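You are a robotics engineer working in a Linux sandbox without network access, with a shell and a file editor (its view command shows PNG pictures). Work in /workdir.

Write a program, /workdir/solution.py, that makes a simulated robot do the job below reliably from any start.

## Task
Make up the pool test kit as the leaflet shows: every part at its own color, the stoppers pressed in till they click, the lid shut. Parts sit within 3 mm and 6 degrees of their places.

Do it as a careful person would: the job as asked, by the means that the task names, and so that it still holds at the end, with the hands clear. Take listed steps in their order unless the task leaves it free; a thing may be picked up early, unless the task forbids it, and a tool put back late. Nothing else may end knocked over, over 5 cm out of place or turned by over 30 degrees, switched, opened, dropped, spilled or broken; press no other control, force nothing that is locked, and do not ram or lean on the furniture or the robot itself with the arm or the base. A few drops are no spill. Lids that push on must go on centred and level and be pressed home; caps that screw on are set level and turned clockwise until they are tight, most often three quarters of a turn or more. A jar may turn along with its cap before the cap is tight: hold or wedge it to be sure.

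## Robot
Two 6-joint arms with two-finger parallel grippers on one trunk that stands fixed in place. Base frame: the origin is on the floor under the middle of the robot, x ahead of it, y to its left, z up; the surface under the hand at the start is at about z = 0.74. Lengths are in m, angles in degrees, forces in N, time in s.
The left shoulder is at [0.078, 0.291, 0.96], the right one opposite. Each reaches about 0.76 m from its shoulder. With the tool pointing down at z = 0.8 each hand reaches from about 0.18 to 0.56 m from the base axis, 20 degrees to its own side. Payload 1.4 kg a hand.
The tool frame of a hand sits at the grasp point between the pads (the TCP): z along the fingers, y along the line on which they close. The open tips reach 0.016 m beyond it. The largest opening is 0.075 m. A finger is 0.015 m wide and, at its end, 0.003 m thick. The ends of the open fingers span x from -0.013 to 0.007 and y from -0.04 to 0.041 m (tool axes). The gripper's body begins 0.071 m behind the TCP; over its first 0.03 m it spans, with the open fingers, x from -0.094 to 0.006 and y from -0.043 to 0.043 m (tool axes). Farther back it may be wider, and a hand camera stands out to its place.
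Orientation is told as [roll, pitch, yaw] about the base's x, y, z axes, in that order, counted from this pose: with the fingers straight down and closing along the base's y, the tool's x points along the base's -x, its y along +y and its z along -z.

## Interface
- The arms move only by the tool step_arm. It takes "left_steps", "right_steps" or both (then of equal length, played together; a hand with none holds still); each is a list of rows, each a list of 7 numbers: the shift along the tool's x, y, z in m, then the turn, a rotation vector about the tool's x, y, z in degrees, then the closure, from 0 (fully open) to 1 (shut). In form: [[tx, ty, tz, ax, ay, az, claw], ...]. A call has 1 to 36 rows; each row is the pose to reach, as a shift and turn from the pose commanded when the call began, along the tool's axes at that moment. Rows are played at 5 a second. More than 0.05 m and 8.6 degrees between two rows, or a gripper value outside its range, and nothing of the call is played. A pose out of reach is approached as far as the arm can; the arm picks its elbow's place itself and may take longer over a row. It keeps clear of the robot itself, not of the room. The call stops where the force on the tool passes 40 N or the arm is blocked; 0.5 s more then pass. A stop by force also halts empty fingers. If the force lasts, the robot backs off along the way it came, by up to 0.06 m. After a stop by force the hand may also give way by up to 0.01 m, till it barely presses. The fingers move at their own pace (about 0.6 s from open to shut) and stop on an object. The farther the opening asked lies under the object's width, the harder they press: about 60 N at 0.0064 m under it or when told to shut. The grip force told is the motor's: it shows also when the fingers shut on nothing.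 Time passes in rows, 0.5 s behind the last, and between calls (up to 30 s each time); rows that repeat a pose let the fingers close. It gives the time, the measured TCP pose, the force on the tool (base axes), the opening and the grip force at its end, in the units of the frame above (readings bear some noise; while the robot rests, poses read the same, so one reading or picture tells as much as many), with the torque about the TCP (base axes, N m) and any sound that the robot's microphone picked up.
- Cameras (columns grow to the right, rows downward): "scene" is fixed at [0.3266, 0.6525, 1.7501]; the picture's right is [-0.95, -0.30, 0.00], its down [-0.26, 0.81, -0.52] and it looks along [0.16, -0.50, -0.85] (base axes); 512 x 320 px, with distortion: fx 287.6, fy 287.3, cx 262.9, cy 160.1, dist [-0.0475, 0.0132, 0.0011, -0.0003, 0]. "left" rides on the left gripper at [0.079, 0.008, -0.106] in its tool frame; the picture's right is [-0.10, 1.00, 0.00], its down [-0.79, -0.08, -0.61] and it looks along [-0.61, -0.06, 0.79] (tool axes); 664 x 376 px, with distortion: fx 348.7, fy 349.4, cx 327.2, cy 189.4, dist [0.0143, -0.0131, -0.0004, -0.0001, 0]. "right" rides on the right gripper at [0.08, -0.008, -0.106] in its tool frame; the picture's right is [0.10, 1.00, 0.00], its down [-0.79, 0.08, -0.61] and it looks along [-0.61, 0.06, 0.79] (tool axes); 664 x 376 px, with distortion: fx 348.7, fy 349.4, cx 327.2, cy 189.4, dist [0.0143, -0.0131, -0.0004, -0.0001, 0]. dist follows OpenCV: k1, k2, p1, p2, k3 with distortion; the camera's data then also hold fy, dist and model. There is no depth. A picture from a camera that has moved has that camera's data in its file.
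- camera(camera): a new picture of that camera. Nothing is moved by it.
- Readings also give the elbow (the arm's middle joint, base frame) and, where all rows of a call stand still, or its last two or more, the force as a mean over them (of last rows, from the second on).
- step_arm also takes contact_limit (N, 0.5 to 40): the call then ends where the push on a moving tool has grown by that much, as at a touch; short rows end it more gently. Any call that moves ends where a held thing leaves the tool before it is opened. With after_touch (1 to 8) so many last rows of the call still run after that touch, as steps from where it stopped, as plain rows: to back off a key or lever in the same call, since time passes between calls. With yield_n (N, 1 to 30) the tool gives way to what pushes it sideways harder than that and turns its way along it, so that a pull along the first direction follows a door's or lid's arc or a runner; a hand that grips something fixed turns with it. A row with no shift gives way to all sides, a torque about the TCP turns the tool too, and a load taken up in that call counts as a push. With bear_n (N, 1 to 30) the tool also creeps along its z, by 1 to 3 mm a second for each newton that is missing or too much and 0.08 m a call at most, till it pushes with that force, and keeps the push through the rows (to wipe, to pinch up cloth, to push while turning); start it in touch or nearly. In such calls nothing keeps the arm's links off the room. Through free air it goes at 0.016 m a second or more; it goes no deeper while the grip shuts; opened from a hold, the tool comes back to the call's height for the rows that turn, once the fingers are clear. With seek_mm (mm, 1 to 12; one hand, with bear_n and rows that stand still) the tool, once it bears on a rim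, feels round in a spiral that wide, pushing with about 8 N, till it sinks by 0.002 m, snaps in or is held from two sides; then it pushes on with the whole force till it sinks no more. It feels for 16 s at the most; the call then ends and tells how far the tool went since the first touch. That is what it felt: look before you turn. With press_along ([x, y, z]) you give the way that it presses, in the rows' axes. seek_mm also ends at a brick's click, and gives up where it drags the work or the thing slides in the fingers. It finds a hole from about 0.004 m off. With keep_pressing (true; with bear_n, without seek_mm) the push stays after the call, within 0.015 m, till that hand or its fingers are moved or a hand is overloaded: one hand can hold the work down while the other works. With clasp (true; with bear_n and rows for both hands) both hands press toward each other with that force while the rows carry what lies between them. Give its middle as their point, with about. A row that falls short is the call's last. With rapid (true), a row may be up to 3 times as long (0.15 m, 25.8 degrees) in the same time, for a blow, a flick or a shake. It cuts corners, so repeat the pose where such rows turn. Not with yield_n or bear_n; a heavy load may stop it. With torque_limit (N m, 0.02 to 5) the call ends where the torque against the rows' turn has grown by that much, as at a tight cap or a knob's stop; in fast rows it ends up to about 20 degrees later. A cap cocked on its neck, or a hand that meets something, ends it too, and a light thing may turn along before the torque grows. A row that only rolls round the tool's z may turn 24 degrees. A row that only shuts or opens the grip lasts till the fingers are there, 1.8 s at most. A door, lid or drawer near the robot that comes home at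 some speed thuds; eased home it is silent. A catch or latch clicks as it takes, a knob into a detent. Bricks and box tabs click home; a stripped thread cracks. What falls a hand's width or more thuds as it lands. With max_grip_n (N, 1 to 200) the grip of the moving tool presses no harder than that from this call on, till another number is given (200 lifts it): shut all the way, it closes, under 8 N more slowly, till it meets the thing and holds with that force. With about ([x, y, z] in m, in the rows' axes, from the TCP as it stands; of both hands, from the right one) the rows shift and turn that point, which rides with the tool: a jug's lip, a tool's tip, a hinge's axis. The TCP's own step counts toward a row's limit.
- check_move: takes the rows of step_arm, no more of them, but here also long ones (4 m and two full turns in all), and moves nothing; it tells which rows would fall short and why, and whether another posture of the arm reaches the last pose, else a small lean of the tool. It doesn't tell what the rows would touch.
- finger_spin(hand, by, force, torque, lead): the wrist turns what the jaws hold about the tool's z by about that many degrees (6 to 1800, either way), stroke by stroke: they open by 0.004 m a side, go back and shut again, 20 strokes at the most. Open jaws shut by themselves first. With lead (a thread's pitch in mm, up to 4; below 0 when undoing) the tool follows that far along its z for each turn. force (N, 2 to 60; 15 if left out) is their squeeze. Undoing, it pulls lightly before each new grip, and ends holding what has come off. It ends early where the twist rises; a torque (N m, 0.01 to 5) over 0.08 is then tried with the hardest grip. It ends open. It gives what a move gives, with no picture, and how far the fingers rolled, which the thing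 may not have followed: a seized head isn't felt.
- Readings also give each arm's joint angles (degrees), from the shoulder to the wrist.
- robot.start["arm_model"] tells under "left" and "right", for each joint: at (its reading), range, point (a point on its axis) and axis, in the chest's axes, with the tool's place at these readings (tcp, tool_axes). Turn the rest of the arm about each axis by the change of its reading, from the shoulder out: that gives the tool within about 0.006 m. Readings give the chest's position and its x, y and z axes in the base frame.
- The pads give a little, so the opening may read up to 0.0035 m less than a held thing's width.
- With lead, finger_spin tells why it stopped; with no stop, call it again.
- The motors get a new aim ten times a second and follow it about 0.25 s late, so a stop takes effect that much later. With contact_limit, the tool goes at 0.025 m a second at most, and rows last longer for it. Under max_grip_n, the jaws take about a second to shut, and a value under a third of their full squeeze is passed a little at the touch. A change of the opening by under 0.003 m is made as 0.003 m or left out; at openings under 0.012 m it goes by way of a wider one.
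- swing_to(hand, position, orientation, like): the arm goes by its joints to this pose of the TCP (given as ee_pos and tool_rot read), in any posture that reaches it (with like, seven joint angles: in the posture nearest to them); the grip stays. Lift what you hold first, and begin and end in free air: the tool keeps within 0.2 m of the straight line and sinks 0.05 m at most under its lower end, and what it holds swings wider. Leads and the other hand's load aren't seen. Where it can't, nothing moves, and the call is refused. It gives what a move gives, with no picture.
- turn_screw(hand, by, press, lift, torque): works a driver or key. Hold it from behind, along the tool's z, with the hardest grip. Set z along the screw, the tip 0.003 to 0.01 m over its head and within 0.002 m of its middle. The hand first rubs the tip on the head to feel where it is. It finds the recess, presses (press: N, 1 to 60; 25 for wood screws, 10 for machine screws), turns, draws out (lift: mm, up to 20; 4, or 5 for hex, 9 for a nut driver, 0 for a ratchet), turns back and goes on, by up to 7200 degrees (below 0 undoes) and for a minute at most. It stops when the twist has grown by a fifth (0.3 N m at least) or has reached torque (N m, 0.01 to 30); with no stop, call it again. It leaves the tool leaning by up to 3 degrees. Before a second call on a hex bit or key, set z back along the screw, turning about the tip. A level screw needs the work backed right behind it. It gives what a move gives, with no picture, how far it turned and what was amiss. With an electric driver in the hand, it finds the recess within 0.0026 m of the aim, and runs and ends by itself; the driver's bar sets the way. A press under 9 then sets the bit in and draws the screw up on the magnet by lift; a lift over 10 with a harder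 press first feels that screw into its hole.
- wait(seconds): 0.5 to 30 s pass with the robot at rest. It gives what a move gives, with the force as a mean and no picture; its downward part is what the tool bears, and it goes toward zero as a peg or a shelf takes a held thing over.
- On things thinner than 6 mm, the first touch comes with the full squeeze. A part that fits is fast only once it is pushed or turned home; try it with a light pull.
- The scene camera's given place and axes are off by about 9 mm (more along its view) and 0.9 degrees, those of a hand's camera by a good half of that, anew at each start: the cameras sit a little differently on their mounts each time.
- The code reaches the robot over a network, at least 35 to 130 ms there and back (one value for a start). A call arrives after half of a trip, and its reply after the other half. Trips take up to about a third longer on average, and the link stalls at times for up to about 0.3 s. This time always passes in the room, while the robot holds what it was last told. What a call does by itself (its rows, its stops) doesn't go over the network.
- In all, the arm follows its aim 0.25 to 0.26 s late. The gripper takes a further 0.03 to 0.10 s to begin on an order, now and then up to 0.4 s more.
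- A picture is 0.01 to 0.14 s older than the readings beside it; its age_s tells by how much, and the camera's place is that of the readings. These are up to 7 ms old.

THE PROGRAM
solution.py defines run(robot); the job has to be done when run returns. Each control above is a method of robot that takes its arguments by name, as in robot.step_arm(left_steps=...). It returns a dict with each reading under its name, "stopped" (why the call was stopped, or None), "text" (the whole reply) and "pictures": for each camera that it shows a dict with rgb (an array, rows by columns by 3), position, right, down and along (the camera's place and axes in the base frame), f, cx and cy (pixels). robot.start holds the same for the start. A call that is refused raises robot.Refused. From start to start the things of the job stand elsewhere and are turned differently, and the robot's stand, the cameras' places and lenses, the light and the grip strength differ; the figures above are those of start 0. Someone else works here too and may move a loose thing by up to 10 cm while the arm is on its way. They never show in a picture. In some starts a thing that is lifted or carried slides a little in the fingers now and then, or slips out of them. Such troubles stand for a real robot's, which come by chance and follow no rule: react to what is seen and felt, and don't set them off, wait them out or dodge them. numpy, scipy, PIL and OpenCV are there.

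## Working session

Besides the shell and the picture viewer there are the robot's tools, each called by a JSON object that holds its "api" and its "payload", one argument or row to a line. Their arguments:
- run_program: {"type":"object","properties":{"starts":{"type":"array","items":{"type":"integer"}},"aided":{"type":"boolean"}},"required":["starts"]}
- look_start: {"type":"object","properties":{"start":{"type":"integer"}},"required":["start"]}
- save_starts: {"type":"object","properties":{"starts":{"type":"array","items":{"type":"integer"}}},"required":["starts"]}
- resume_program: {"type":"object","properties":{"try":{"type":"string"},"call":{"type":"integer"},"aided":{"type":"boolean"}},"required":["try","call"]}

Start 0 reads:
time_s: 0.0
left_ee_pos: [0.2875, 0.1709, 0.9938]
left_tool_rot: [0.3, -0.2, -0.1]
left_contact_force: [-1.2, -0.2, 0.0]
left_torque: [-0.02, 0.02, -0.02]
left_finger_gap: 0.075
left_grip_force: 0.1
left_joint angles: [25.7, 6.2, 0.0, 94.8, 78.9, 90.3, 25.5]
left_elbow: [0.1039, 0.279, 1.2218]
right_ee_pos: [0.2771, -0.4375, 0.9913]
right_tool_rot: [-0.8, 0.3, 0.0]
right_contact_force: [0.5, 0.6, 0.5]
right_torque: [-0.02, 0.04, -0.02]
right_finger_gap: 0.075
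right_grip_force: 0.1
right_joint angles: [-27.3, 4.9, 0.0, 97.0, 78.0, 90.8, -27.3]
right_elbow: [0.0977, -0.319, 1.2232]
chest position: [-0.0, -0.0001, 0.96]
chest axes: [[1.0, 0.0004, 0.0], [-0.0004, 1.0, 0.0], [0.0, 0.0, 1.0]]
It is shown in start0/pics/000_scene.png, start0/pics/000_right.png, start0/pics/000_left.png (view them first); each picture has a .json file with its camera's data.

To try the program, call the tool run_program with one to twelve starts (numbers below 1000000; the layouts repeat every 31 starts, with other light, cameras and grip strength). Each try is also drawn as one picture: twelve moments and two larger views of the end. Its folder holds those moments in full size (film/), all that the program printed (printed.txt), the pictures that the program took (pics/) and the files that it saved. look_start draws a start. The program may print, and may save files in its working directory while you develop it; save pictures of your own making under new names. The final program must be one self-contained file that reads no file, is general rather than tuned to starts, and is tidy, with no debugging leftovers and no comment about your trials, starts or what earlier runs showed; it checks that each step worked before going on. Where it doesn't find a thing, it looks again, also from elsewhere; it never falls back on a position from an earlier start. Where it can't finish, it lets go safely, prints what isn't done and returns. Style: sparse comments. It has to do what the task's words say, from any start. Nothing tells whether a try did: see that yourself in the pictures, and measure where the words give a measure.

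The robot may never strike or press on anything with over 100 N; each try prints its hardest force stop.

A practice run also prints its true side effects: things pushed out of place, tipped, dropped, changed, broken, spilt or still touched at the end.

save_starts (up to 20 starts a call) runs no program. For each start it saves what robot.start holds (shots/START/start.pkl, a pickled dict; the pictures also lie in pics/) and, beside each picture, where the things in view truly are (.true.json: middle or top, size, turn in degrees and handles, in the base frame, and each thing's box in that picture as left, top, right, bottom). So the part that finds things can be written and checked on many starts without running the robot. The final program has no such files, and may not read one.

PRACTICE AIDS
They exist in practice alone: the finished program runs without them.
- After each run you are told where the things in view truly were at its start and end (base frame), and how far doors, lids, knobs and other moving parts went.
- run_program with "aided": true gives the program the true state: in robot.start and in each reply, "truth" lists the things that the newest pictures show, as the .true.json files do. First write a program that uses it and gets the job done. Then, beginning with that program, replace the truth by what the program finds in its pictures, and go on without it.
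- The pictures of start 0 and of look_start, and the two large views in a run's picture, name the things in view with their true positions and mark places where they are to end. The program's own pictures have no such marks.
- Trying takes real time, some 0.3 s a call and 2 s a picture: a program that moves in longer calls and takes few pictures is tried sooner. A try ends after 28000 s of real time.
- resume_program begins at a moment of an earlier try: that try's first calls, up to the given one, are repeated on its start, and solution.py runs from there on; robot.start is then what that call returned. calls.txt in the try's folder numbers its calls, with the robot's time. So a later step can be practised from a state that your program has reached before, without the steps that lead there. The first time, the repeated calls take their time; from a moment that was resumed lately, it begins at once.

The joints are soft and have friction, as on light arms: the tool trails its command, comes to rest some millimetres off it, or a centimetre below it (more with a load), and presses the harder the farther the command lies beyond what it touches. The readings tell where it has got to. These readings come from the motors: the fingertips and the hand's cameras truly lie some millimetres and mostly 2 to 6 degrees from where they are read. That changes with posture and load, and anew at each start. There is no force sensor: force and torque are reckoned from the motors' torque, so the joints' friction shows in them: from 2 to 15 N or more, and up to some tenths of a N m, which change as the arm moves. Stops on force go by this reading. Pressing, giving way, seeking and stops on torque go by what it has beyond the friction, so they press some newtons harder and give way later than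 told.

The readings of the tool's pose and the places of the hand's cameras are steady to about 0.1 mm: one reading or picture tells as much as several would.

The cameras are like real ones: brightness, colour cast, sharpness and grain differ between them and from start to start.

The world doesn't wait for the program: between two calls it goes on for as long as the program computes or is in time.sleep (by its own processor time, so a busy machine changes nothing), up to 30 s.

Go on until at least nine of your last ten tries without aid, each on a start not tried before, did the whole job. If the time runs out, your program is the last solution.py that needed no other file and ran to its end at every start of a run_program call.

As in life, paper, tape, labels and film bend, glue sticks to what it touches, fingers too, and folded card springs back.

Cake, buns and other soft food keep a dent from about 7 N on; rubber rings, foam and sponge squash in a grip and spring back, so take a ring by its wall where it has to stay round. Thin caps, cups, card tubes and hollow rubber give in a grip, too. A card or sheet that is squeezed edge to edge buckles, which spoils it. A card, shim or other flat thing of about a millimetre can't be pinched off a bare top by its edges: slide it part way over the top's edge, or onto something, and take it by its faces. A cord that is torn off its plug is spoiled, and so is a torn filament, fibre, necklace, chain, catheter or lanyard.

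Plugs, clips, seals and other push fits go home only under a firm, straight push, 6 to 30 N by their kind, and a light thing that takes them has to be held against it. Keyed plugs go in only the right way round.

```bash
cd /workdir; ls -laR . | head -60; cat start0/pics/*.json; nproc; free -g; python3 -V
```

```text
.:
total 16
drwxr-xr-x  4 agent agent 4096 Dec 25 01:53 .
drwxr-xr-x 22 root  root  4096 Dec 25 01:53 ..
drwxr-xr-x  2 agent agent 4096 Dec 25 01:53 pics
drwxr-xr-x  3 agent agent 4096 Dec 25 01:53 start0

./pics:
total 8
drwxr-xr-x 2 agent agent 4096 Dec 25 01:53 .
drwxr-xr-x 4 agent agent 4096 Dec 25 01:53 ..

./start0:
total 12
drwxr-xr-x 3 agent agent 4096 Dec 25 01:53 .
drwxr-xr-x 4 agent agent 4096 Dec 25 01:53 ..
drwxr-xr-x 2 agent agent 4096 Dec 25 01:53 pics

./start0/pics:
total 920
drwxr-xr-x 2 agent agent   4096 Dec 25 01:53 .
drwxr-xr-x 3 agent agent   4096 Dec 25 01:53 ..
-rw-r--r-- 1 agent agent    279 Jan  1  1970 000_left.json
-rw-r--r-- 1 agent agent 331830 Jan  1  1970 000_left.png
-rw-r--r-- 1 agent agent    278 Jan  1  1970 000_right.json
-rw-r--r-- 1 agent agent 333590 Jan  1  1970 000_right.png
-rw-r--r-- 1 agent agent    275 Jan  1  1970 000_scene.json
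-rw-r--r-- 1 agent agent 246375 Jan  1  1970 000_scene.png
{"position": [0.2079, 0.1772, 1.0998], "right": [0.1019, 0.9948, 0.0038], "down": [0.7848, -0.0828, 0.6142], "along": [0.6113, -0.0597, -0.7892], "f": 348.7, "cx": 327.2, "cy": 189.4, "fy": 349.4, "dist": [0.0143, -0.0131, -0.0004, -0.0001, 0], "model": "radial", "age_s": 0.108}{"position": [0.1994, -0.4432, 1.0984], "right": [-0.0951, 0.9954, -0.014], "down": [0.7902, 0.084, 0.6072], "along": [0.6055, 0.0467, -0.7945], "f": 348.7, "cx": 327.2, "cy": 189.4, "fy": 349.4, "dist": [0.0143, -0.0131, -0.0004, -0.0001, 0], "model": "radial", "age_s": 0.108}{"position": [0.3266, 0.6525, 1.7501], "right": [-0.9539, -0.3, 0.0], "down": [-0.2555, 0.8123, -0.5243], "along": [0.1573, -0.5001, -0.8516], "f": 287.6, "cx": 262.9, "cy": 160.1, "fy": 287.3, "dist": [-0.0475, 0.0132, 0.0011, -0.0003, 0], "model": "radial", "age_s": 0.136}2
               total        used        free      shared  buff/cache   available
Mem:               3           0           3           0           0           3
Swap:              0           0           0
Python 3.13.15
```

View /workdir/start0/pics/000_scene.png

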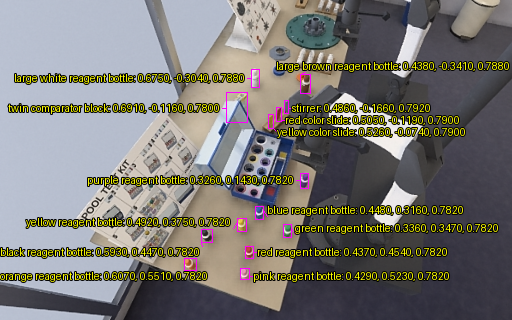

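View /workdir/start0/pics/000_right.png

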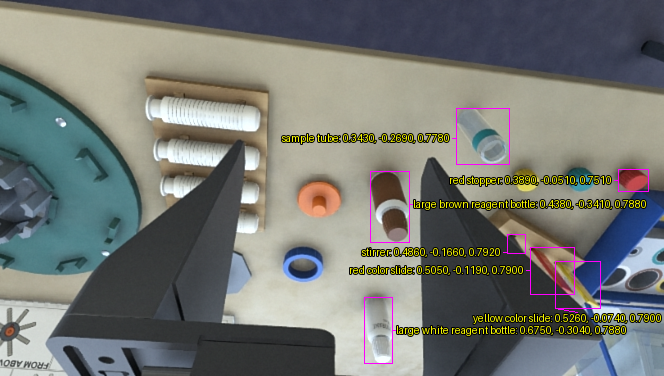

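View /workdir/start0/pics/000_left.png

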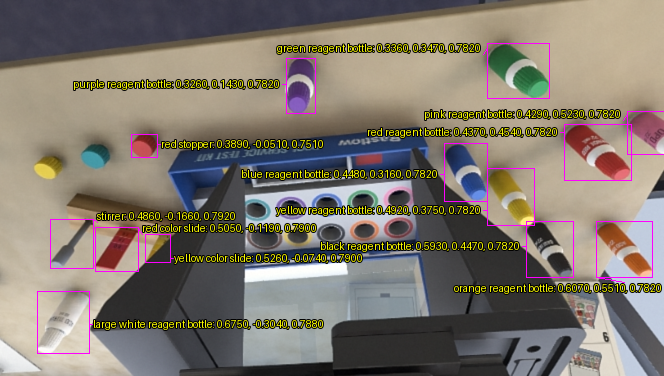

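{"api": "save_starts", "payload": {
  "starts": [0,1,2,3,4,5,6,7,8,9,10,11,12,13,14,15,16,17,18,19]
}}

```text
shots/0: start.pkl, pics/000_scene.true.json, pics/000_right.true.json, pics/000_left.true.json
shots/1: start.pkl, pics/000_scene.true.json, pics/000_right.true.json, pics/000_left.true.json
shots/2: start.pkl, pics/000_scene.true.json, pics/000_right.true.json, pics/000_left.true.json
shots/3: start.pkl, pics/000_scene.true.json, pics/000_right.true.json, pics/000_left.true.json
shots/4: start.pkl, pics/000_scene.true.json, pics/000_right.true.json, pics/000_left.true.json
shots/5: start.pkl, pics/000_scene.true.json, pics/000_right.true.json, pics/000_left.true.json
shots/6: start.pkl, pics/000_scene.true.json, pics/000_right.true.json, pics/000_left.true.json
shots/7: start.pkl, pics/000_scene.true.json, pics/000_right.true.json, pics/000_left.true.json
shots/8: start.pkl, pics/000_scene.true.json, pics/000_right.true.json, pics/000_left.true.json
shots/9: start.pkl, pics/000_scene.true.json, pics/000_right.true.json, pics/000_left.true.json
shots/10: start.pkl, pics/000_scene.true.json, pics/000_right.true.json, pics/000_left.true.json
shots/11: start.pkl, pics/000_scene.true.json, pics/000_right.true.json, pics/000_left.true.json
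shots/12: start.pkl, pics/000_scene.true.json, pics/000_right.true.json, pics/000_left.true.json
shots/13: start.pkl, pics/000_scene.true.json, pics/000_right.true.json, pics/000_left.true.json
shots/14: start.pkl, pics/000_scene.true.json, pics/000_right.true.json, pics/000_left.true.json
shots/15: start.pkl, pics/000_scene.true.json, pics/000_right.true.json, pics/000_left.true.json
shots/16: start.pkl, pics/000_scene.true.json, pics/000_right.true.json, pics/000_left.true.json
shots/17: start.pkl, pics/000_scene.true.json, pics/000_right.true.json, pics/000_left.true.json
shots/18: start.pkl, pics/000_scene.true.json, pics/000_right.true.json, pics/000_left.true.json
shots/19: start.pkl, pics/000_scene.true.json, pics/000_right.true.json, pics/000_left.true.json
```

{"api": "look_start", "payload": {
  "start": 1
}}

```text
time_s: 0.0
left_ee_pos: [0.2653, 0.0631, 0.9643]
left_tool_rot: [-0.5, 0.0, -0.2]
left_contact_force: [-0.3, -0.2, 0.5]
left_torque: [-0.01, 0.01, 0.02]
left_finger_gap: 0.0751
left_grip_force: 0.0
left_joint angles: [43.4, 15.4, 0.0, 90.5, 73.7, 89.6, 43.2]
left_elbow: [0.126, 0.238, 1.2141]
right_ee_pos: [0.2222, -0.5057, 0.9625]
right_tool_rot: [-1.0, 0.3, -0.1]
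right_contact_force: [0.0, 0.0, -0.3]
right_torque: [0.02, 0.0, 0.01]
right_finger_gap: 0.0751
right_grip_force: 0.1
right_joint angles: [-44.4, 3.9, 0.0, 104.7, 70.9, 90.9, -44.3]
right_elbow: [0.0871, -0.326, 1.223]
chest position: [0.0, 0.0001, 0.9602]
chest axes: [[1.0, 0.0, 0.0], [0.0, 1.0, 0.0], [0.0, 0.0, 1.0]]
pictures: runs/002_start1/pics/000_scene.png, runs/002_start1/pics/000_right.png, runs/002_start1/pics/000_left.png
```

```bash
cd /workdir; ls shots/0 shots/0/pics; for c in scene left right; do cat shots/0/pics/000_$c.true.json; echo; echo; done; python3 -c "
import pickle
d=pickle.load(open('shots/0/start.pkl','rb'))
for k,v in d.items():
    if k=='pictures':
        for c,p in v.items():
            print(c,{a:(b if a!='rgb' else b.shape) for a,b in p.items()})
    else: print(k,repr(v))
"; pip list 2>/dev/null
```

```text
shots/0:
pics
start.pkl

shots/0/pics:
000_left.json
000_left.png
000_left.true.json
000_right.json
000_right.png
000_right.true.json
000_scene.json
000_scene.png
000_scene.true.json
{"time_s": 0.0, "things": [{"name": "green reagent bottle", "centre": [0.336, 0.347, 0.782], "size": [0.026, 0.026, 0.085], "yaw": 141.0, "tilt": 0, "foot_top_z": [0.74, 0.825], "box": [283, 224, 291, 237]}, {"name": "red reagent bottle", "centre": [0.437, 0.454, 0.782], "size": [0.026, 0.026, 0.085], "yaw": -66.0, "tilt": 0, "foot_top_z": [0.74, 0.825], "box": [245, 246, 253, 258]}, {"name": "purple reagent bottle", "centre": [0.326, 0.143, 0.782], "size": [0.026, 0.026, 0.085], "yaw": 30.0, "tilt": 0, "foot_top_z": [0.74, 0.825], "box": [300, 173, 308, 188]}, {"name": "yellow reagent bottle", "centre": [0.492, 0.375, 0.782], "size": [0.026, 0.026, 0.085], "yaw": 167.0, "tilt": 0, "foot_top_z": [0.74, 0.825], "box": [237, 218, 246, 231]}, {"name": "black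 reagent bottle", "centre": [0.593, 0.447, 0.782], "size": [0.026, 0.026, 0.085], "yaw": -20.0, "tilt": 0, "foot_top_z": [0.74, 0.825], "box": [201, 229, 212, 242]}, {"name": "blue reagent bottle", "centre": [0.448, 0.316, 0.782], "size": [0.026, 0.026, 0.085], "yaw": 129.0, "tilt": 0, "foot_top_z": [0.74, 0.825], "box": [255, 206, 263, 219]}, {"name": "pink reagent bottle", "centre": [0.429, 0.523, 0.782], "size": [0.026, 0.026, 0.085], "yaw": 13.0, "tilt": 0, "foot_top_z": [0.74, 0.825], "box": [240, 268, 249, 279]}, {"name": "orange reagent bottle", "centre": [0.607, 0.551, 0.782], "size": [0.026, 0.026, 0.085], "yaw": -2.0, "tilt": 0, "foot_top_z": [0.74, 0.825], "box": [184, 258, 196, 270]}, {"name": "large brown reagent bottle", "centre": [0.438, -0.341, 0.788], "size": [0.036, 0.036, 0.096], "yaw": 107.0, "tilt": 0, "foot_top_z": [0.74, 0.836], "box": [300, 74, 310, 93]}, {"name": "large white reagent bottle", "centre": [0.675, -0.304, 0.788], "size": [0.036, 0.036, 0.096], "yaw": -121.0, "tilt": 0, "foot_top_z": [0.74, 0.836], "box": [251, 69, 259, 87]}, {"name": "twin comparator block", "centre": [0.691, -0.116, 0.78], "size": [0.112, 0.028, 0.08], "yaw": -106.0, "tilt": 0, "foot_top_z": [0.74, 0.82], "box": [226, 92, 247, 122]}, {"name": "red color slide", "centre": [0.505, -0.119, 0.79], "size": [0.022, 0.004, 0.088], "yaw": -114.0, "tilt": 3, "foot_top_z": [0.746, 0.834], "box": [276, 107, 281, 121]}, {"name": "yellow color slide", "centre": [0.526, -0.074, 0.79], "size": [0.022, 0.004, 0.088], "yaw": -114.0, "tilt": 3, "foot_top_z": [0.746, 0.834], "box": [268, 114, 273, 128]}, {"name": "sample tube", "centre": [0.343, -0.269, 0.778], "size": [0.025, 0.025, 0.076], "yaw": 119.0, "tilt": 0, "foot_top_z": [0.74, 0.816]}, {"name": "stirrer", "centre": [0.486, -0.166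, 0.792], "size": [0.014, 0.014, 0.092], "yaw": -114.0, "tilt": 0, "foot_top_z": [0.746, 0.838], "box": [284, 100, 288, 113]}, {"name": "red stopper", "centre": [0.389, -0.051, 0.751], "size": [0.024, 0.024, 0.022], "yaw": 92.0, "tilt": 0, "foot_top_z": [0.74, 0.762]}]}

{"time_s": 0.0, "things": [{"name": "green reagent bottle", "centre": [0.336, 0.347, 0.782], "size": [0.026, 0.026, 0.085], "yaw": 141.0, "tilt": 0, "foot_top_z": [0.74, 0.825], "box": [487, 43, 549, 98]}, {"name": "red reagent bottle", "centre": [0.437, 0.454, 0.782], "size": [0.026, 0.026, 0.085], "yaw": -66.0, "tilt": 0, "foot_top_z": [0.74, 0.825], "box": [564, 124, 631, 180]}, {"name": "purple reagent bottle", "centre": [0.326, 0.143, 0.782], "size": [0.026, 0.026, 0.085], "yaw": 30.0, "tilt": 0, "foot_top_z": [0.74, 0.825], "box": [286, 58, 315, 113]}, {"name": "yellow reagent bottle", "centre": [0.492, 0.375, 0.782], "size": [0.026, 0.026, 0.085], "yaw": 167.0, "tilt": 0, "foot_top_z": [0.74, 0.825], "box": [487, 168, 534, 225]}, {"name": "black reagent bottle", "centre": [0.593, 0.447, 0.782], "size": [0.026, 0.026, 0.085], "yaw": -20.0, "tilt": 0, "foot_top_z": [0.74, 0.825], "box": [526, 221, 573, 277]}, {"name": "blue reagent bottle", "centre": [0.448, 0.316, 0.782], "size": [0.026, 0.026, 0.085], "yaw": 129.0, "tilt": 0, "foot_top_z": [0.74, 0.825], "box": [444, 143, 487, 201]}, {"name": "pink reagent bottle", "centre": [0.429, 0.523, 0.782], "size": [0.026, 0.026, 0.085], "yaw": 13.0, "tilt": 0, "foot_top_z": [0.74, 0.825], "box": [627, 111, 667, 154]}, {"name": "orange reagent bottle", "centre": [0.607, 0.551, 0.782], "size": [0.026, 0.026, 0.085], "yaw": -2.0, "tilt": 0, "foot_top_z": [0.74, 0.825], "box": [596, 221, 652, 277]}, {"name": "large brown reagent bottle", "centre": [0.438, -0.341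, 0.788], "size": [0.036, 0.036, 0.096], "yaw": 107.0, "tilt": 0, "foot_top_z": [0.74, 0.836]}, {"name": "large white reagent bottle", "centre": [0.675, -0.304, 0.788], "size": [0.036, 0.036, 0.096], "yaw": -121.0, "tilt": 0, "foot_top_z": [0.74, 0.836], "box": [37, 291, 89, 353]}, {"name": "twin comparator block", "centre": [0.691, -0.116, 0.78], "size": [0.112, 0.028, 0.08], "yaw": -106.0, "tilt": 0, "foot_top_z": [0.74, 0.82]}, {"name": "red color slide", "centre": [0.505, -0.119, 0.79], "size": [0.022, 0.004, 0.088], "yaw": -114.0, "tilt": 3, "foot_top_z": [0.746, 0.834], "box": [95, 227, 138, 271]}, {"name": "yellow color slide", "centre": [0.526, -0.074, 0.79], "size": [0.022, 0.004, 0.088], "yaw": -114.0, "tilt": 3, "foot_top_z": [0.746, 0.834], "box": [145, 234, 170, 262]}, {"name": "sample tube", "centre": [0.343, -0.269, 0.778], "size": [0.025, 0.025, 0.076], "yaw": 119.0, "tilt": 0, "foot_top_z": [0.74, 0.816]}, {"name": "stirrer", "centre": [0.486, -0.166, 0.792], "size": [0.014, 0.014, 0.092], "yaw": -114.0, "tilt": 0, "foot_top_z": [0.746, 0.838], "box": [50, 219, 93, 268]}, {"name": "red stopper", "centre": [0.389, -0.051, 0.751], "size": [0.024, 0.024, 0.022], "yaw": 92.0, "tilt": 0, "foot_top_z": [0.74, 0.762], "box": [131, 134, 157, 157]}]}

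{"time_s": 0.0, "things": [{"name": "green reagent bottle", "centre": [0.336, 0.347, 0.782], "size": [0.026, 0.026, 0.085], "yaw": 141.0, "tilt": 0, "foot_top_z": [0.74, 0.825]}, {"name": "red reagent bottle", "centre": [0.437, 0.454, 0.782], "size": [0.026, 0.026, 0.085], "yaw": -66.0, "tilt": 0, "foot_top_z": [0.74, 0.825]}, {"name": "purple reagent bottle", "centre": [0.326, 0.143, 0.782], "size": [0.026, 0.026, 0.085], "yaw": 30.0, "tilt": 0, "foot_top_z": [0.74, 0.825]}, {"name": "yellow reagent bottle", "centre": [0.492, 0.375, 0.782], "size": [0.026, 0.026, 0.085], "yaw": 167.0, "tilt": 0, "foot_top_z": [0.74, 0.825]}, {"name": "black reagent bottle", "centre": [0.593, 0.447, 0.782], "size": [0.026, 0.026, 0.085], "yaw": -20.0, "tilt": 0, "foot_top_z": [0.74, 0.825]}, {"name": "blue reagent bottle", "centre": [0.448, 0.316, 0.782], "size": [0.026, 0.026, 0.085], "yaw": 129.0, "tilt": 0, "foot_top_z": [0.74, 0.825]}, {"name": "pink reagent bottle", "centre": [0.429, 0.523, 0.782], "size": [0.026, 0.026, 0.085], "yaw": 13.0, "tilt": 0, "foot_top_z": [0.74, 0.825]}, {"name": "orange reagent bottle", "centre": [0.607, 0.551, 0.782], "size": [0.026, 0.026, 0.085], "yaw": -2.0, "tilt": 0, "foot_top_z": [0.74, 0.825]}, {"name": "large brown reagent bottle", "centre": [0.438, -0.341, 0.788], "size": [0.036, 0.036, 0.096], "yaw": 107.0, "tilt": 0, "foot_top_z": [0.74, 0.836], "box": [370, 171, 409, 242]}, {"name": "large white reagent bottle", "centre": [0.675, -0.304, 0.788], "size": [0.036, 0.036, 0.096], "yaw": -121.0, "tilt": 0, "foot_top_z": [0.74, 0.836], "box": [364, 297, 392, 363]}, {"name": "twin comparator block", "centre": [0.691, -0.116, 0.78], "size": [0.112, 0.028, 0.08], "yaw": -106.0, "tilt": 0, "foot_top_z": [0.74, 0.82]}, {"name": "red color slide", "centre":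 [0.505, -0.119, 0.79], "size": [0.022, 0.004, 0.088], "yaw": -114.0, "tilt": 3, "foot_top_z": [0.746, 0.834], "box": [530, 247, 574, 294]}, {"name": "yellow color slide", "centre": [0.526, -0.074, 0.79], "size": [0.022, 0.004, 0.088], "yaw": -114.0, "tilt": 3, "foot_top_z": [0.746, 0.834], "box": [555, 261, 600, 308]}, {"name": "sample tube", "centre": [0.343, -0.269, 0.778], "size": [0.025, 0.025, 0.076], "yaw": 119.0, "tilt": 0, "foot_top_z": [0.74, 0.816], "box": [456, 108, 509, 164]}, {"name": "stirrer", "centre": [0.486, -0.166, 0.792], "size": [0.014, 0.014, 0.092], "yaw": -114.0, "tilt": 0, "foot_top_z": [0.746, 0.838], "box": [507, 234, 525, 253]}, {"name": "red stopper", "centre": [0.389, -0.051, 0.751], "size": [0.024, 0.024, 0.022], "yaw": 92.0, "tilt": 0, "foot_top_z": [0.74, 0.762], "box": [618, 169, 648, 191]}]}

stopped None
text 'time_s: 0.0\nleft_ee_pos: [0.2875, 0.1709, 0.9938]\nleft_tool_rot: [0.3, -0.2, -0.1]\nleft_contact_force: [-1.2, -0.2, 0.0]\nleft_torque: [-0.02, 0.02, -0.02]\nleft_finger_gap: 0.075\nleft_grip_force: 0.1\nleft_joint angles: [25.7, 6.2, 0.0, 94.8, 78.9, 90.3, 25.5]\nleft_elbow: [0.1039, 0.279, 1.2218]\nright_ee_pos: [0.2771, -0.4375, 0.9913]\nright_tool_rot: [-0.8, 0.3, 0.0]\nright_contact_force: [0.5, 0.6, 0.5]\nright_torque: [-0.02, 0.04, -0.02]\nright_finger_gap: 0.075\nright_grip_force: 0.1\nright_joint angles: [-27.3, 4.9, 0.0, 97.0, 78.0, 90.8, -27.3]\nright_elbow: [0.0977, -0.319, 1.2232]\nchest position: [-0.0, -0.0001, 0.96]\nchest axes: [[1.0, 0.0004, 0.0], [-0.0004, 1.0, 0.0], [0.0, 0.0, 1.0]]'
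time_s 0.0
left_ee_pos [0.2875, 0.1709, 0.9938]
left_tool_rot [0.3, -0.2, -0.1]
left_contact_force [-1.2, -0.2, 0.0]
left_torque [-0.02, 0.02, -0.02]
left_finger_gap 0.075
left_grip_force 0.1
left_joint angles [25.7, 6.2, 0.0, 94.8, 78.9, 90.3, 25.5]
left_elbow [0.1039, 0.279, 1.2218]
right_ee_pos [0.2771, -0.4375, 0.9913]
right_tool_rot [-0.8, 0.3, 0.0]
right_contact_force [0.5, 0.6, 0.5]
right_torque [-0.02, 0.04, -0.02]
right_finger_gap 0.075
right_grip_force 0.1
right_joint angles [-27.3, 4.9, 0.0, 97.0, 78.0, 90.8, -27.3]
right_elbow [0.0977, -0.319, 1.2232]
chest position [-0.0, -0.0001, 0.96]
chest axes [[1.0, 0.0004, 0.0], [-0.0004, 1.0, 0.0], [0.0, 0.0, 1.0]]
scene {'position': array([0.3266, 0.6525, 1.7501]), 'right': array([-0.9539, -0.3   ,  0.    ]), 'down': array([-0.2555,  0.8123, -0.5243]), 'along': array([ 0.1573, -0.5001, -0.8516]), 'f': 287.6, 'cx': 262.9, 'cy': 160.1, 'fy': 287.3, 'dist': array([-0.0475,  0.0132,  0.0011, -0.0003,  0.    ]), 'model': 'radial', 'age_s': 0.136, 'rgb': (320, 512, 3)}
right {'position': array([ 0.1994, -0.4432,  1.0984]), 'right': array([-0.0951,  0.9954, -0.014 ]), 'down': array([0.7902, 0.084 , 0.6072]), 'along': array([ 0.6055,  0.0467, -0.7945]), 'f': 348.7, 'cx': 327.2, 'cy': 189.4, 'fy': 349.4, 'dist': array([ 0.0143, -0.0131, -0.0004, -0.0001,  0.    ]), 'model': 'radial', 'age_s': 0.108, 'rgb': (376, 664, 3)}
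left {'position': array([0.2079, 0.1772, 1.0998]), 'right': array([0.1019, 0.9948, 0.0038]), 'down': array([ 0.7848, -0.0828,  0.6142]), 'along': array([ 0.6113, -0.0597, -0.7892]), 'f': 348.7, 'cx': 327.2, 'cy': 189.4, 'fy': 349.4, 'dist': array([ 0.0143, -0.0131, -0.0004, -0.0001,  0.    ]), 'model': 'radial', 'age_s': 0.108, 'rgb': (376, 664, 3)}
arm_model {'left': {'at': [25.65, 6.23, 0.0, 94.85, 78.88, 90.3, 25.48], 'range': [[-148.0, 173.0], [-88.0, 118.0], [0.0, 0.0], [2.0, 175.0], [-88.0, 88.0], [2.0, 178.0], [-118.0, 118.0]], 'point': [[0.06, 0.3, -0.0409], [0.078, 0.2913, 0.0], [0.078, 0.2913, 0.0], [0.1039, 0.2789, 0.2624], [0.331, 0.1698, 0.2742], [0.3666, 0.1527, 0.2003], [0.3311, 0.17, 0.1649]], 'axis': [[0.0, 0.0, -1.0], [0.4329, 0.9014, 0.0], [0.0, 0.0, 0.0], [0.4329, 0.9014, 0.0], [0.4329, 0.9014, 0.0], [0.9014, -0.4329, 0.0007], [-0.0029, -0.0045, 1.0]], 'slides': [False, False, False, False, False, False, False], 'tcp': [0.2875, 0.1707, 0.0338], 'tool_axes': [[-1.0, 0.003, -0.0029], [0.003, 1.0, 0.0045], [0.0029, 0.0045, -1.0]]}, 'right': {'at': [-27.31, 4.88, 0.0, 97.0, 78.0, 90.83, -27.27], 'range': [[-148.0, 173.0], [-88.0, 118.0], [0.0, 0.0], [2.0, 175.0], [-88.0, 88.0], [2.0, 178.0], [-118.0, 118.0]], 'point': [[0.06, -0.3, -0.0409], [0.0778, -0.3092, 0.0], [0.0778, -0.3092, 0.0], [0.0977, -0.3195, 0.263], [0.3217, -0.4351, 0.2713], [0.357, -0.4534, 0.1974], [0.3217, -0.4357, 0.162]], 'axis': [[0.0, 0.0, 1.0], [0.4589, 0.8885, 0.0], [0.0, 0.0, 0.0], [0.4589, 0.8885, 0.0], [0.4589, 0.8885, 0.0], [-0.8885, 0.4589, -0.0021], [-0.0049, -0.0139, -0.9999]], 'slides': [False, False, False, False, False, False, False], 'tcp': [0.2771, -0.4375, 0.0313], 'tool_axes': [[-1.0, 0.0008, 0.0048], [0.0007, 0.9999, -0.0139], [-0.0049, -0.0139, -0.9999]]}}
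```

View /workdir/runs/002_start1/pics/000_scene.png

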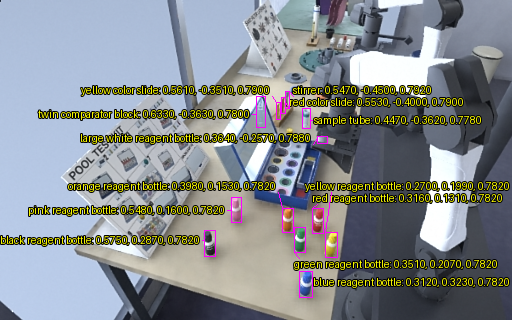

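View /workdir/runs/002_start1/pics/000_left.png

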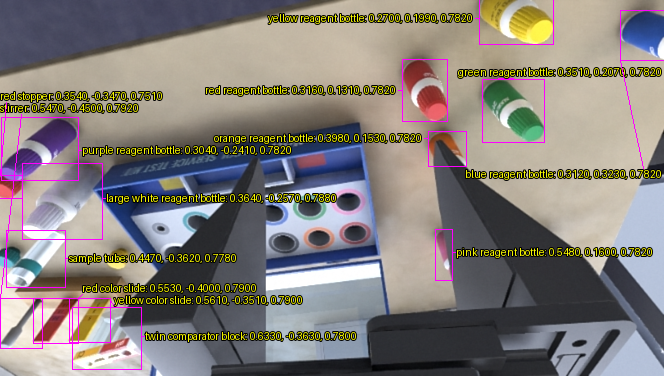

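```bash
cd /workdir; mkdir -p v tools; cat > tools/mont.py <<'E'
import sys,cv2,numpy as np
def mont(files,out,cols=2,scale=1.0,labels=True):
    ims=[]
    for f in files:
        im=cv2.imread(f) if isinstance(f,str) else f
        im=cv2.resize(im,None,fx=scale,fy=scale,interpolation=cv2.INTER_CUBIC if scale>1 else cv2.INTER_AREA)
        if labels and isinstance(f,str): cv2.putText(im,f[-34:],(3,12),0,0.4,(0,255,255),1)
        ims.append(im)
    h=max(i.shape[0] for i in ims);w=max(i.shape[1] for i in ims)
    rows=(len(ims)+cols-1)//cols
    M=np.zeros((rows*h,cols*w,3),np.uint8)
    for k,i in enumerate(ims):
        M[k//cols*h:k//cols*h+i.shape[0],k%cols*w:k%cols*w+i.shape[1]]=i
    cv2.imwrite(out,M)
if __name__=='__main__':
    mont(sys.argv[4:],sys.argv[1],int(sys.argv[2]),float(sys.argv[3]))
E
python3 tools/mont.py v/a.png 1 3 shots/0/pics/000_scene.png; python3 tools/mont.py v/b.png 3 1 $(for i in 1 2 3 4 5 6 7 8 9 10 11 12; do echo shots/$i/pics/000_scene.png; done)
python3 - <<'E'
import json
for s in range(20):
    t=json.load(open(f'/workdir/shots/{s}/pics/000_scene.true.json'))['things']
    print(s,len(t),' | '.join(f"{x['name'].replace(' reagent bottle','').replace('color ','')} {x['centre'][0]:.2f},{x['centre'][1]:.2f}" for x in t))
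E
```

```text
0 16 green 0.34,0.35 | red 0.44,0.45 | purple 0.33,0.14 | yellow 0.49,0.38 | black 0.59,0.45 | blue 0.45,0.32 | pink 0.43,0.52 | orange 0.61,0.55 | large brown 0.44,-0.34 | large white 0.68,-0.30 | twin comparator block 0.69,-0.12 | red slide 0.51,-0.12 | yellow slide 0.53,-0.07 | sample tube 0.34,-0.27 | stirrer 0.49,-0.17 | red stopper 0.39,-0.05
1 16 green 0.35,0.21 | red 0.32,0.13 | purple 0.30,-0.24 | yellow 0.27,0.20 | black 0.57,0.29 | blue 0.31,0.32 | pink 0.55,0.16 | orange 0.40,0.15 | large brown 0.27,-0.38 | large white 0.36,-0.26 | twin comparator block 0.63,-0.36 | red slide 0.55,-0.40 | yellow slide 0.56,-0.35 | sample tube 0.45,-0.36 | stirrer 0.55,-0.45 | red stopper 0.35,-0.35
2 16 green 0.47,0.39 | red 0.32,0.08 | purple 0.51,0.27 | yellow 0.31,0.33 | black 0.28,0.24 | blue 0.43,0.30 | pink 0.42,0.43 | orange 0.34,0.49 | large brown 0.57,-0.36 | large white 0.54,-0.26 | twin comparator block 0.42,-0.22 | red slide 0.61,-0.09 | yellow slide 0.62,-0.05 | sample tube 0.34,-0.28 | stirrer 0.59,-0.14 | red stopper 0.41,-0.33
3 16 green 0.26,0.37 | red 0.45,0.33 | purple 0.19,-0.06 | yellow 0.56,0.08 | black 0.38,0.31 | pink 0.41,0.23 | orange 0.21,0.06 | large brown 0.57,-0.37 | large white 0.48,-0.18 | twin comparator block 0.19,-0.27 | red slide 0.35,-0.25 | yellow slide 0.33,-0.20 | sample tube 0.55,-0.11 | stirrer 0.36,-0.29 | red stopper 0.25,-0.21 | yellow stopper 0.21,-0.12
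4 16 green 0.41,0.36 | red 0.39,0.31 | purple 0.35,0.03 | yellow 0.51,0.42 | black 0.36,0.13 | blue 0.47,0.32 | pink 0.67,0.22 | orange 0.34,0.24 | large brown 0.45,-0.33 | large white 0.70,-0.27 | twin comparator block 0.45,-0.22 | red slide 0.58,-0.25 | yellow slide 0.56,-0.20 | sample tube 0.33,-0.04 | stirrer 0.60,-0.30 | red stopper 0.35,-0.26
5 16 green 0.50,0.27 | red 0.65,0.21 | purple 0.34,0.26 | yellow 0.39,0.31 | black 0.58,0.31 | blue 0.33,0.10 | pink 0.28,0.37 | orange 0.37,0.19 | large brown 0.44,-0.38 | large white 0.41,-0.49 | twin comparator block 0.39,-0.26 | red slide 0.58,-0.30 | yellow slide 0.58,-0.25 | sample tube 0.60,-0.18 | stirrer 0.59,-0.35 | red stopper 0.37,-0.34
6 16 green 0.56,0.39 | red 0.36,-0.00 | purple 0.45,0.40 | yellow 0.62,0.27 | black 0.38,0.44 | blue 0.40,0.26 | pink 0.51,0.28 | orange 0.37,0.17 | large brown 0.60,-0.34 | large white 0.69,-0.39 | twin comparator block 0.65,-0.23 | red slide 0.51,-0.28 | yellow slide 0.50,-0.23 | sample tube 0.41,-0.22 | stirrer 0.52,-0.32 | red stopper 0.34,-0.25
7 16 green 0.38,0.27 | red 0.48,0.39 | purple 0.23,0.06 | yellow 0.57,0.09 | black 0.47,0.24 | pink 0.41,0.18 | orange 0.27,0.33 | large brown 0.54,-0.24 | large white 0.61,-0.20 | twin comparator block 0.42,-0.49 | red slide 0.42,-0.36 | yellow slide 0.42,-0.31 | sample tube 0.29,-0.24 | stirrer 0.43,-0.41 | red stopper 0.33,-0.36 | yellow stopper 0.28,-0.36
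8 16 green 0.46,0.27 | red 0.38,0.25 | purple 0.53,0.34 | yellow 0.64,0.21 | black 0.46,0.18 | blue 0.70,0.11 | pink 0.65,0.31 | orange 0.55,0.14 | large brown 0.69,-0.24 | large white 0.36,-0.33 | twin comparator block 0.56,-0.53 | red slide 0.53,-0.36 | yellow slide 0.53,-0.31 | sample tube 0.44,-0.34 | stirrer 0.52,-0.41 | red stopper 0.41,-0.41
9 16 green 0.21,0.33 | red 0.28,0.23 | purple 0.34,0.31 | yellow 0.40,0.24 | black 0.40,0.18 | blue 0.39,0.34 | pink 0.53,0.09 | orange 0.45,0.23 | large brown 0.52,-0.24 | large white 0.52,-0.31 | twin comparator block 0.36,-0.47 | red slide 0.43,-0.32 | yellow slide 0.43,-0.27 | stirrer 0.42,-0.37 | red stopper 0.29,-0.34 | yellow stopper 0.31,-0.23
10 16 green 0.38,0.35 | red 0.61,0.40 | purple 0.61,0.13 | yellow 0.44,0.38 | black 0.34,0.20 | blue 0.48,0.27 | pink 0.34,0.41 | orange 0.50,0.19 | large brown 0.43,-0.45 | large white 0.47,-0.37 | twin comparator block 0.30,-0.14 | red slide 0.57,-0.28 | yellow slide 0.58,-0.23 | sample tube 0.41,-0.39 | stirrer 0.56,-0.33 | red stopper 0.41,-0.30
11 16 green 0.35,0.16 | red 0.54,0.34 | purple 0.34,0.30 | yellow 0.57,0.17 | black 0.47,0.22 | blue 0.63,0.12 | pink 0.43,0.15 | orange 0.57,0.23 | large brown 0.50,-0.45 | large white 0.65,-0.40 | twin comparator block 0.33,-0.30 | red slide 0.67,-0.27 | yellow slide 0.69,-0.22 | sample tube 0.34,-0.10 | stirrer 0.66,-0.32 | red stopper 0.41,-0.26
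12 16 green 0.51,0.15 | red 0.51,0.21 | purple 0.44,0.40 | yellow 0.59,0.39 | black 0.30,0.38 | blue 0.33,0.32 | pink 0.37,0.25 | orange 0.57,0.32 | large brown 0.63,-0.29 | large white 0.62,-0.41 | twin comparator block 0.41,-0.49 | red slide 0.40,-0.27 | yellow slide 0.42,-0.22 | sample tube 0.67,-0.15 | stirrer 0.38,-0.31 | red stopper 0.32,-0.42
13 16 green 0.40,0.19 | red 0.34,0.17 | purple 0.20,0.17 | yellow 0.45,0.25 | black 0.21,0.04 | blue 0.55,0.23 | pink 0.19,0.10 | orange 0.23,0.26 | large brown 0.57,-0.25 | large white 0.61,-0.36 | twin comparator block 0.19,-0.11 | red slide 0.40,-0.32 | yellow slide 0.40,-0.27 | sample tube 0.42,-0.52 | stirrer 0.40,-0.37 | red stopper 0.32,-0.42
14 16 green 0.46,0.38 | red 0.35,0.02 | purple 0.59,0.24 | yellow 0.44,0.30 | black 0.34,0.08 | blue 0.54,0.23 | pink 0.62,0.40 | orange 0.58,0.34 | large brown 0.55,-0.42 | large white 0.62,-0.25 | twin comparator block 0.78,-0.13 | red slide 0.49,-0.25 | yellow slide 0.49,-0.20 | sample tube 0.37,-0.15 | stirrer 0.49,-0.30 | red stopper 0.35,-0.26
15 16 green 0.35,0.08 | red 0.55,0.24 | purple 0.37,0.13 | yellow 0.57,0.17 | black 0.42,0.42 | blue 0.45,0.34 | pink 0.54,0.34 | orange 0.35,0.21 | large brown 0.48,-0.22 | large white 0.52,-0.41 | twin comparator block 0.68,-0.33 | red slide 0.58,-0.27 | yellow slide 0.57,-0.22 | sample tube 0.40,-0.23 | stirrer 0.58,-0.32 | red stopper 0.34,-0.23
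16 16 green 0.56,0.27 | red 0.46,0.34 | purple 0.34,0.27 | yellow 0.48,0.21 | black 0.31,0.15 | blue 0.56,0.17 | pink 0.57,0.38 | orange 0.62,0.26 | large brown 0.68,-0.20 | large white 0.39,-0.24 | twin comparator block 0.69,-0.40 | red slide 0.49,-0.30 | yellow slide 0.52,-0.26 | sample tube 0.30,-0.19 | stirrer 0.47,-0.34 | red stopper 0.26,-0.21
17 16 green 0.49,0.27 | red 0.49,0.37 | purple 0.61,0.31 | yellow 0.30,0.21 | black 0.38,0.18 | blue 0.52,0.15 | pink 0.45,0.19 | orange 0.57,0.10 | large brown 0.30,-0.12 | large white 0.69,-0.32 | twin comparator block 0.70,-0.20 | red slide 0.43,-0.33 | yellow slide 0.45,-0.28 | sample tube 0.30,-0.18 | stirrer 0.41,-0.38 | red stopper 0.29,-0.39
18 16 green 0.34,0.42 | red 0.34,0.50 | purple 0.32,0.31 | yellow 0.27,0.43 | black 0.41,0.42 | blue 0.43,0.53 | pink 0.19,0.44 | orange 0.23,0.52 | large brown 0.59,-0.04 | twin comparator block 0.45,-0.31 | red slide 0.46,-0.13 | yellow slide 0.47,-0.08 | stirrer 0.45,-0.18 | red stopper 0.29,-0.24 | yellow stopper 0.32,-0.14 | teal stopper 0.34,-0.19
19 16 green 0.50,0.27 | red 0.64,0.33 | purple 0.43,0.30 | yellow 0.57,0.31 | black 0.55,0.40 | blue 0.37,0.11 | pink 0.64,0.24 | orange 0.43,0.39 | large brown 0.39,-0.22 | large white 0.77,-0.16 | twin comparator block 0.36,-0.36 | red slide 0.53,-0.17 | yellow slide 0.55,-0.13 | sample tube 0.68,-0.11 | stirrer 0.51,-0.22 | red stopper 0.36,-0.11
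```

View /workdir/v/a.png

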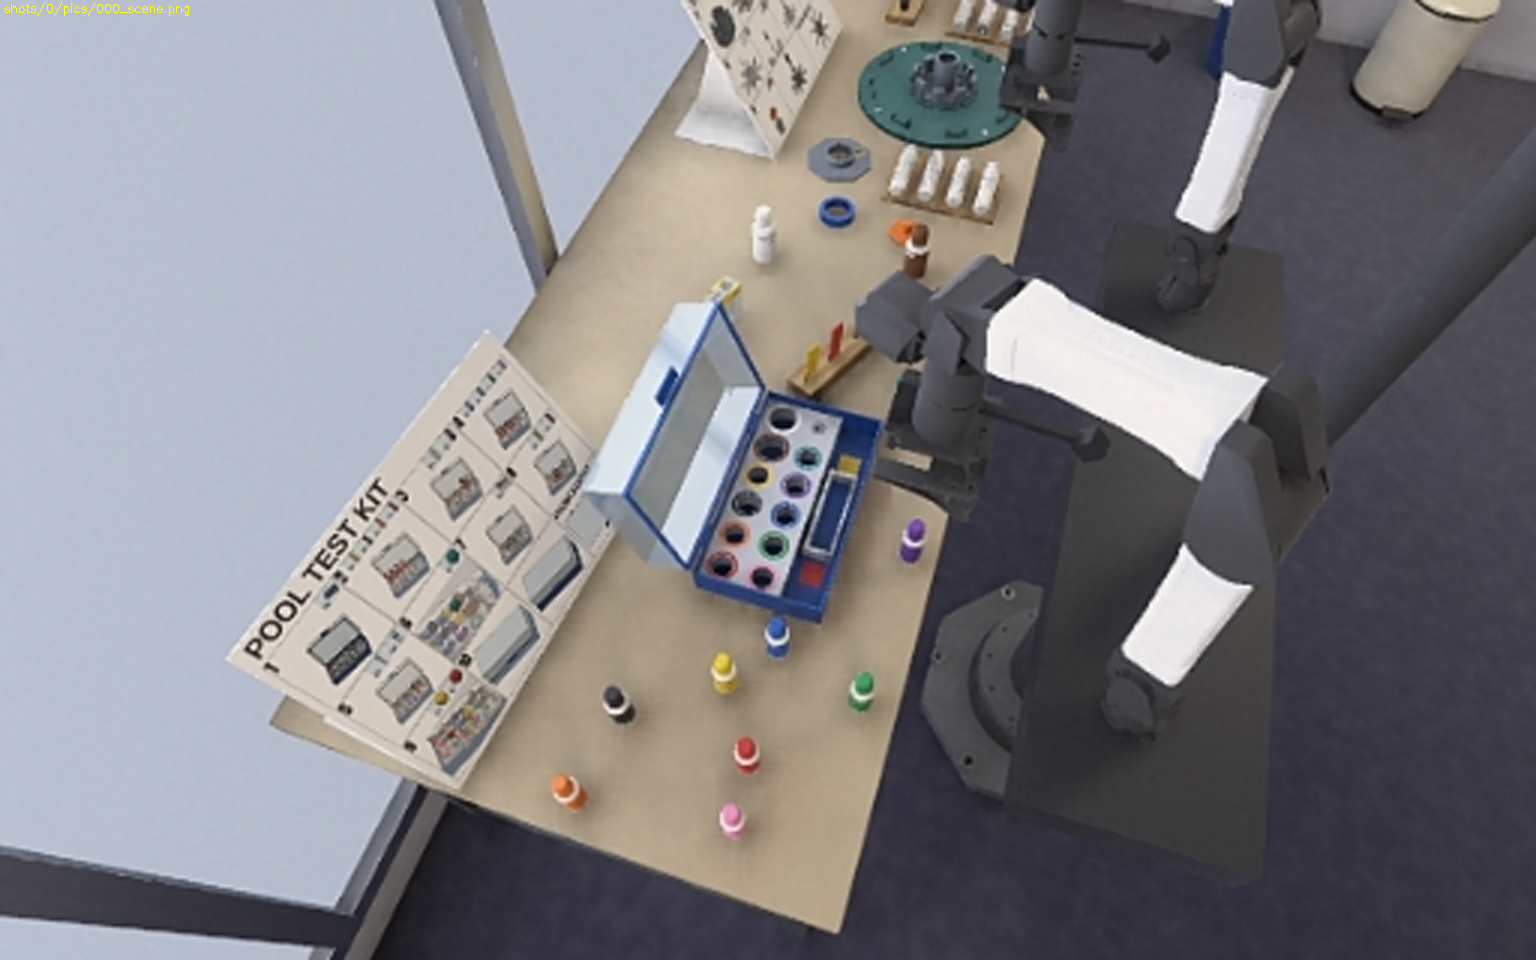

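View /workdir/v/b.png

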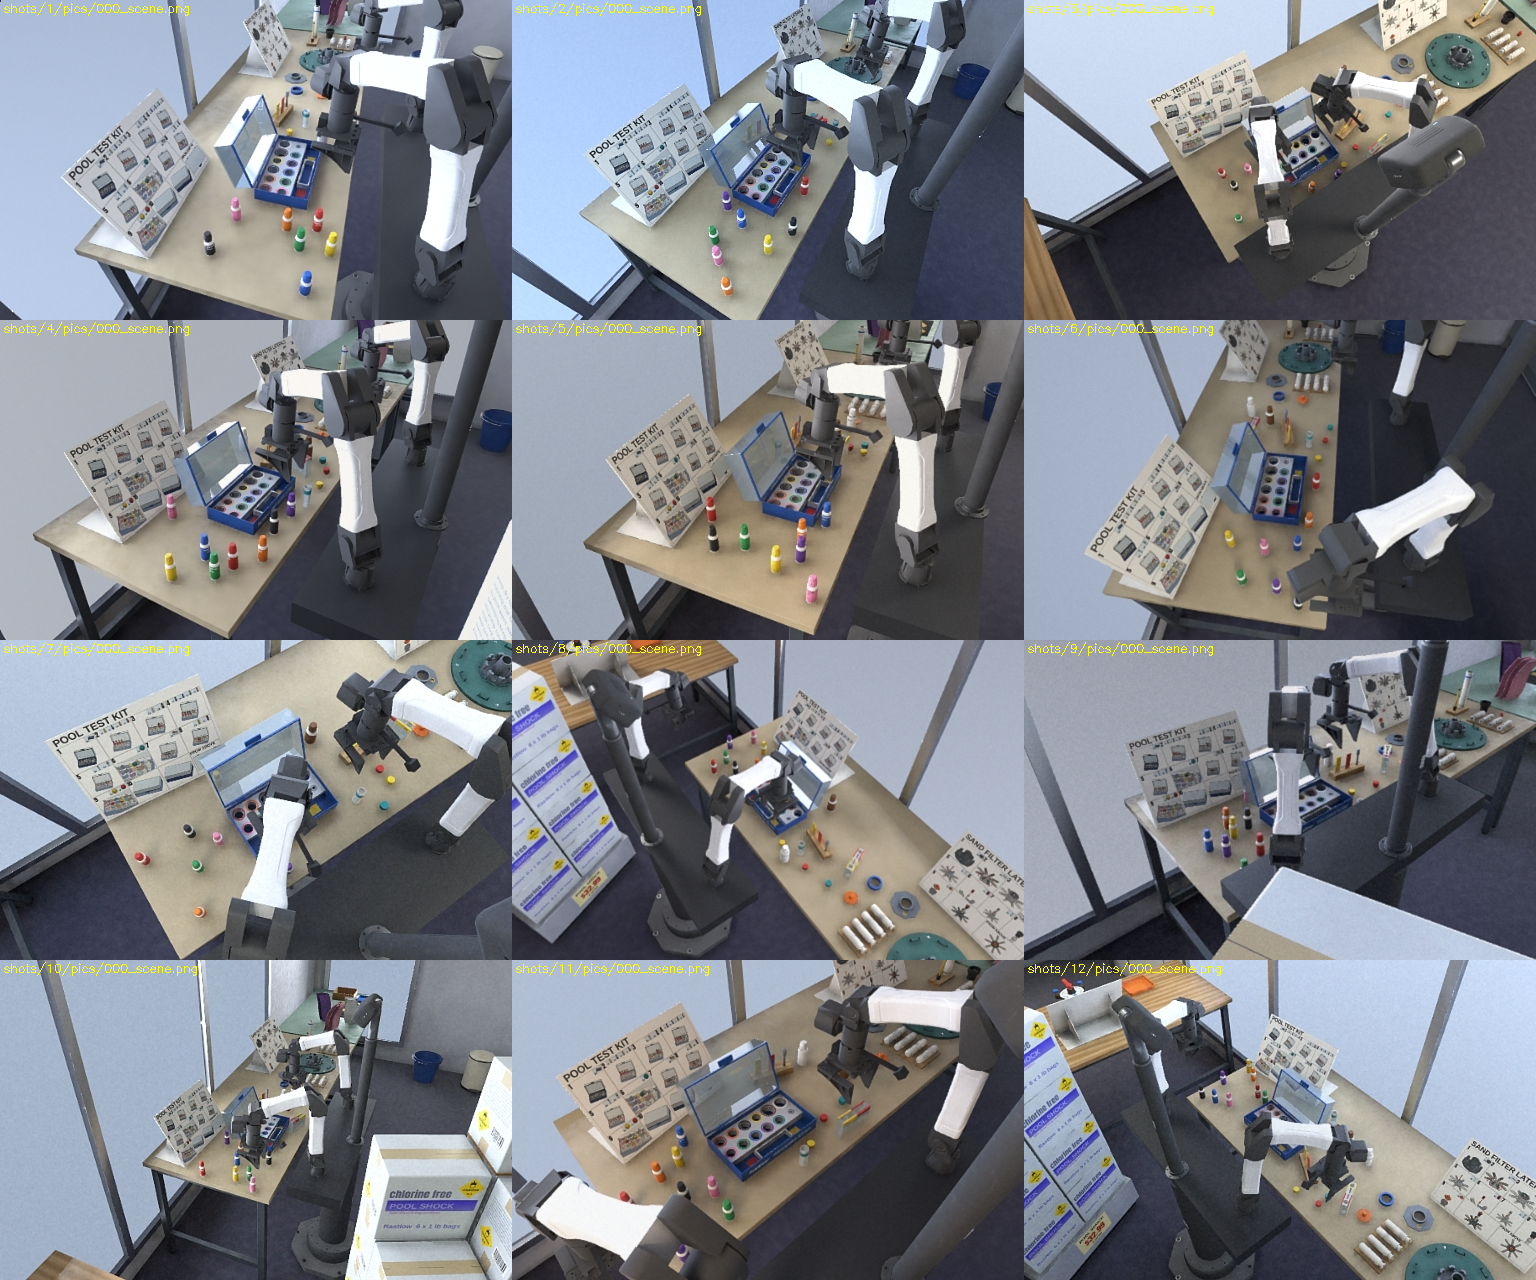

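```bash
cd /workdir; cat > tools/geo.py <<'E'
import numpy as np, cv2, json
def loadpic(f):
    d=json.load(open(f[:-4]+'.json'))
    for k in ('position','right','down','along','dist'): d[k]=np.array(d[k],float)
    d['bgr']=cv2.imread(f); d['rgb']=d['bgr'][:,:,::-1].copy()
    return d
def K(p): return np.array([[p['f'],0,p['cx']],[0,p['fy'],p['cy']],[0,0,1.]])
def Rc(p):
    R=np.c_[p['right'],p['down'],p['along']]; u,s,v=np.linalg.svd(R); return u@v
def ray(p,uv):
    n=cv2.undistortPoints(np.array(uv,float).reshape(-1,1,2),K(p),p['dist']).reshape(-1,2)
    return np.c_[n,np.ones(len(n))]@Rc(p).T
def onz(p,uv,z):
    r=ray(p,uv); return p['position']+r*((z-p['position'][2])/r[:,2])[:,None]
def proj(p,X):
    c=(np.array(X,float).reshape(-1,3)-p['position'])@Rc(p)
    return cv2.projectPoints(c,np.zeros(3),np.zeros(3),K(p),p['dist'])[0].reshape(-1,2)
E
python3 - <<'E'
import sys; sys.path.insert(0,'tools')
from geo import *
p=loadpic('shots/0/pics/000_scene.png')
print(onz(p,np.array([[456,787],[620,520]])/3,0.74))
print(onz(p,np.array([[695,572],[823,605],[882,422],[768,392]])/3,0.775))
E
```

```text
[[0.75137717 0.5641019  0.74      ]
 [0.70993811 0.18660447 0.74      ]]
[[ 0.57782189  0.24301863  0.775     ]
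 [ 0.4131812   0.23777667  0.775     ]
 [ 0.41184201 -0.04963778  0.775     ]
 [ 0.5788611  -0.05176192  0.775     ]]
```

```bash
cd /workdir; cat > solution.py <<'E'
import numpy as np, pickle, os
from scipy.spatial.transform import Rotation as Rot
def run(robot):
    print(os.getcwd(), os.listdir('.'), os.path.exists('/workdir/tools/geo.py'))
    print([m for m in dir(robot) if not m.startswith('_')])
    def go(h,p,o):
        try:
            r=robot.swing_to(hand=h,position=p,orientation=o)
            print(r['text'])
        except robot.Refused as e:
            print('refused',e); return
        r=robot.camera(camera=h)
        print(r['text'], r.keys())
    go('left',[0.50,0.375,1.05],[0,-30,0])
    go('left',[0.58,0.30,1.02],[0,-40,0])
    go('left',[0.58,0.45,1.02],[0,-40,0])
    go('left',[0.60,0.30,0.95],[0,-40,0])
    go('left',[0.60,0.45,0.95],[0,-40,0])
    go('left',[0.60,0.375,1.0],[0,-60,0])
    go('left',[0.45,0.1,1.0],[0,0,0])
    go('left',[0.45,0.1,0.92],[0,0,0])
    go('left',[0.47,0.1,0.95],[0,20,0])
    go('left',[0.3,0.3,1.0],[0,0,0])
    go('right',[0.45,-0.15,0.95],[0,0,0])
    go('right',[0.60,-0.15,0.92],[0,-20,0])
    r=robot.step_arm(right_steps=[[0,0,-0.02,0,0,0,1]]*3)
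    print(r['text'], r.keys(), r['pictures'].keys())
E
```

```text
(no output)
```

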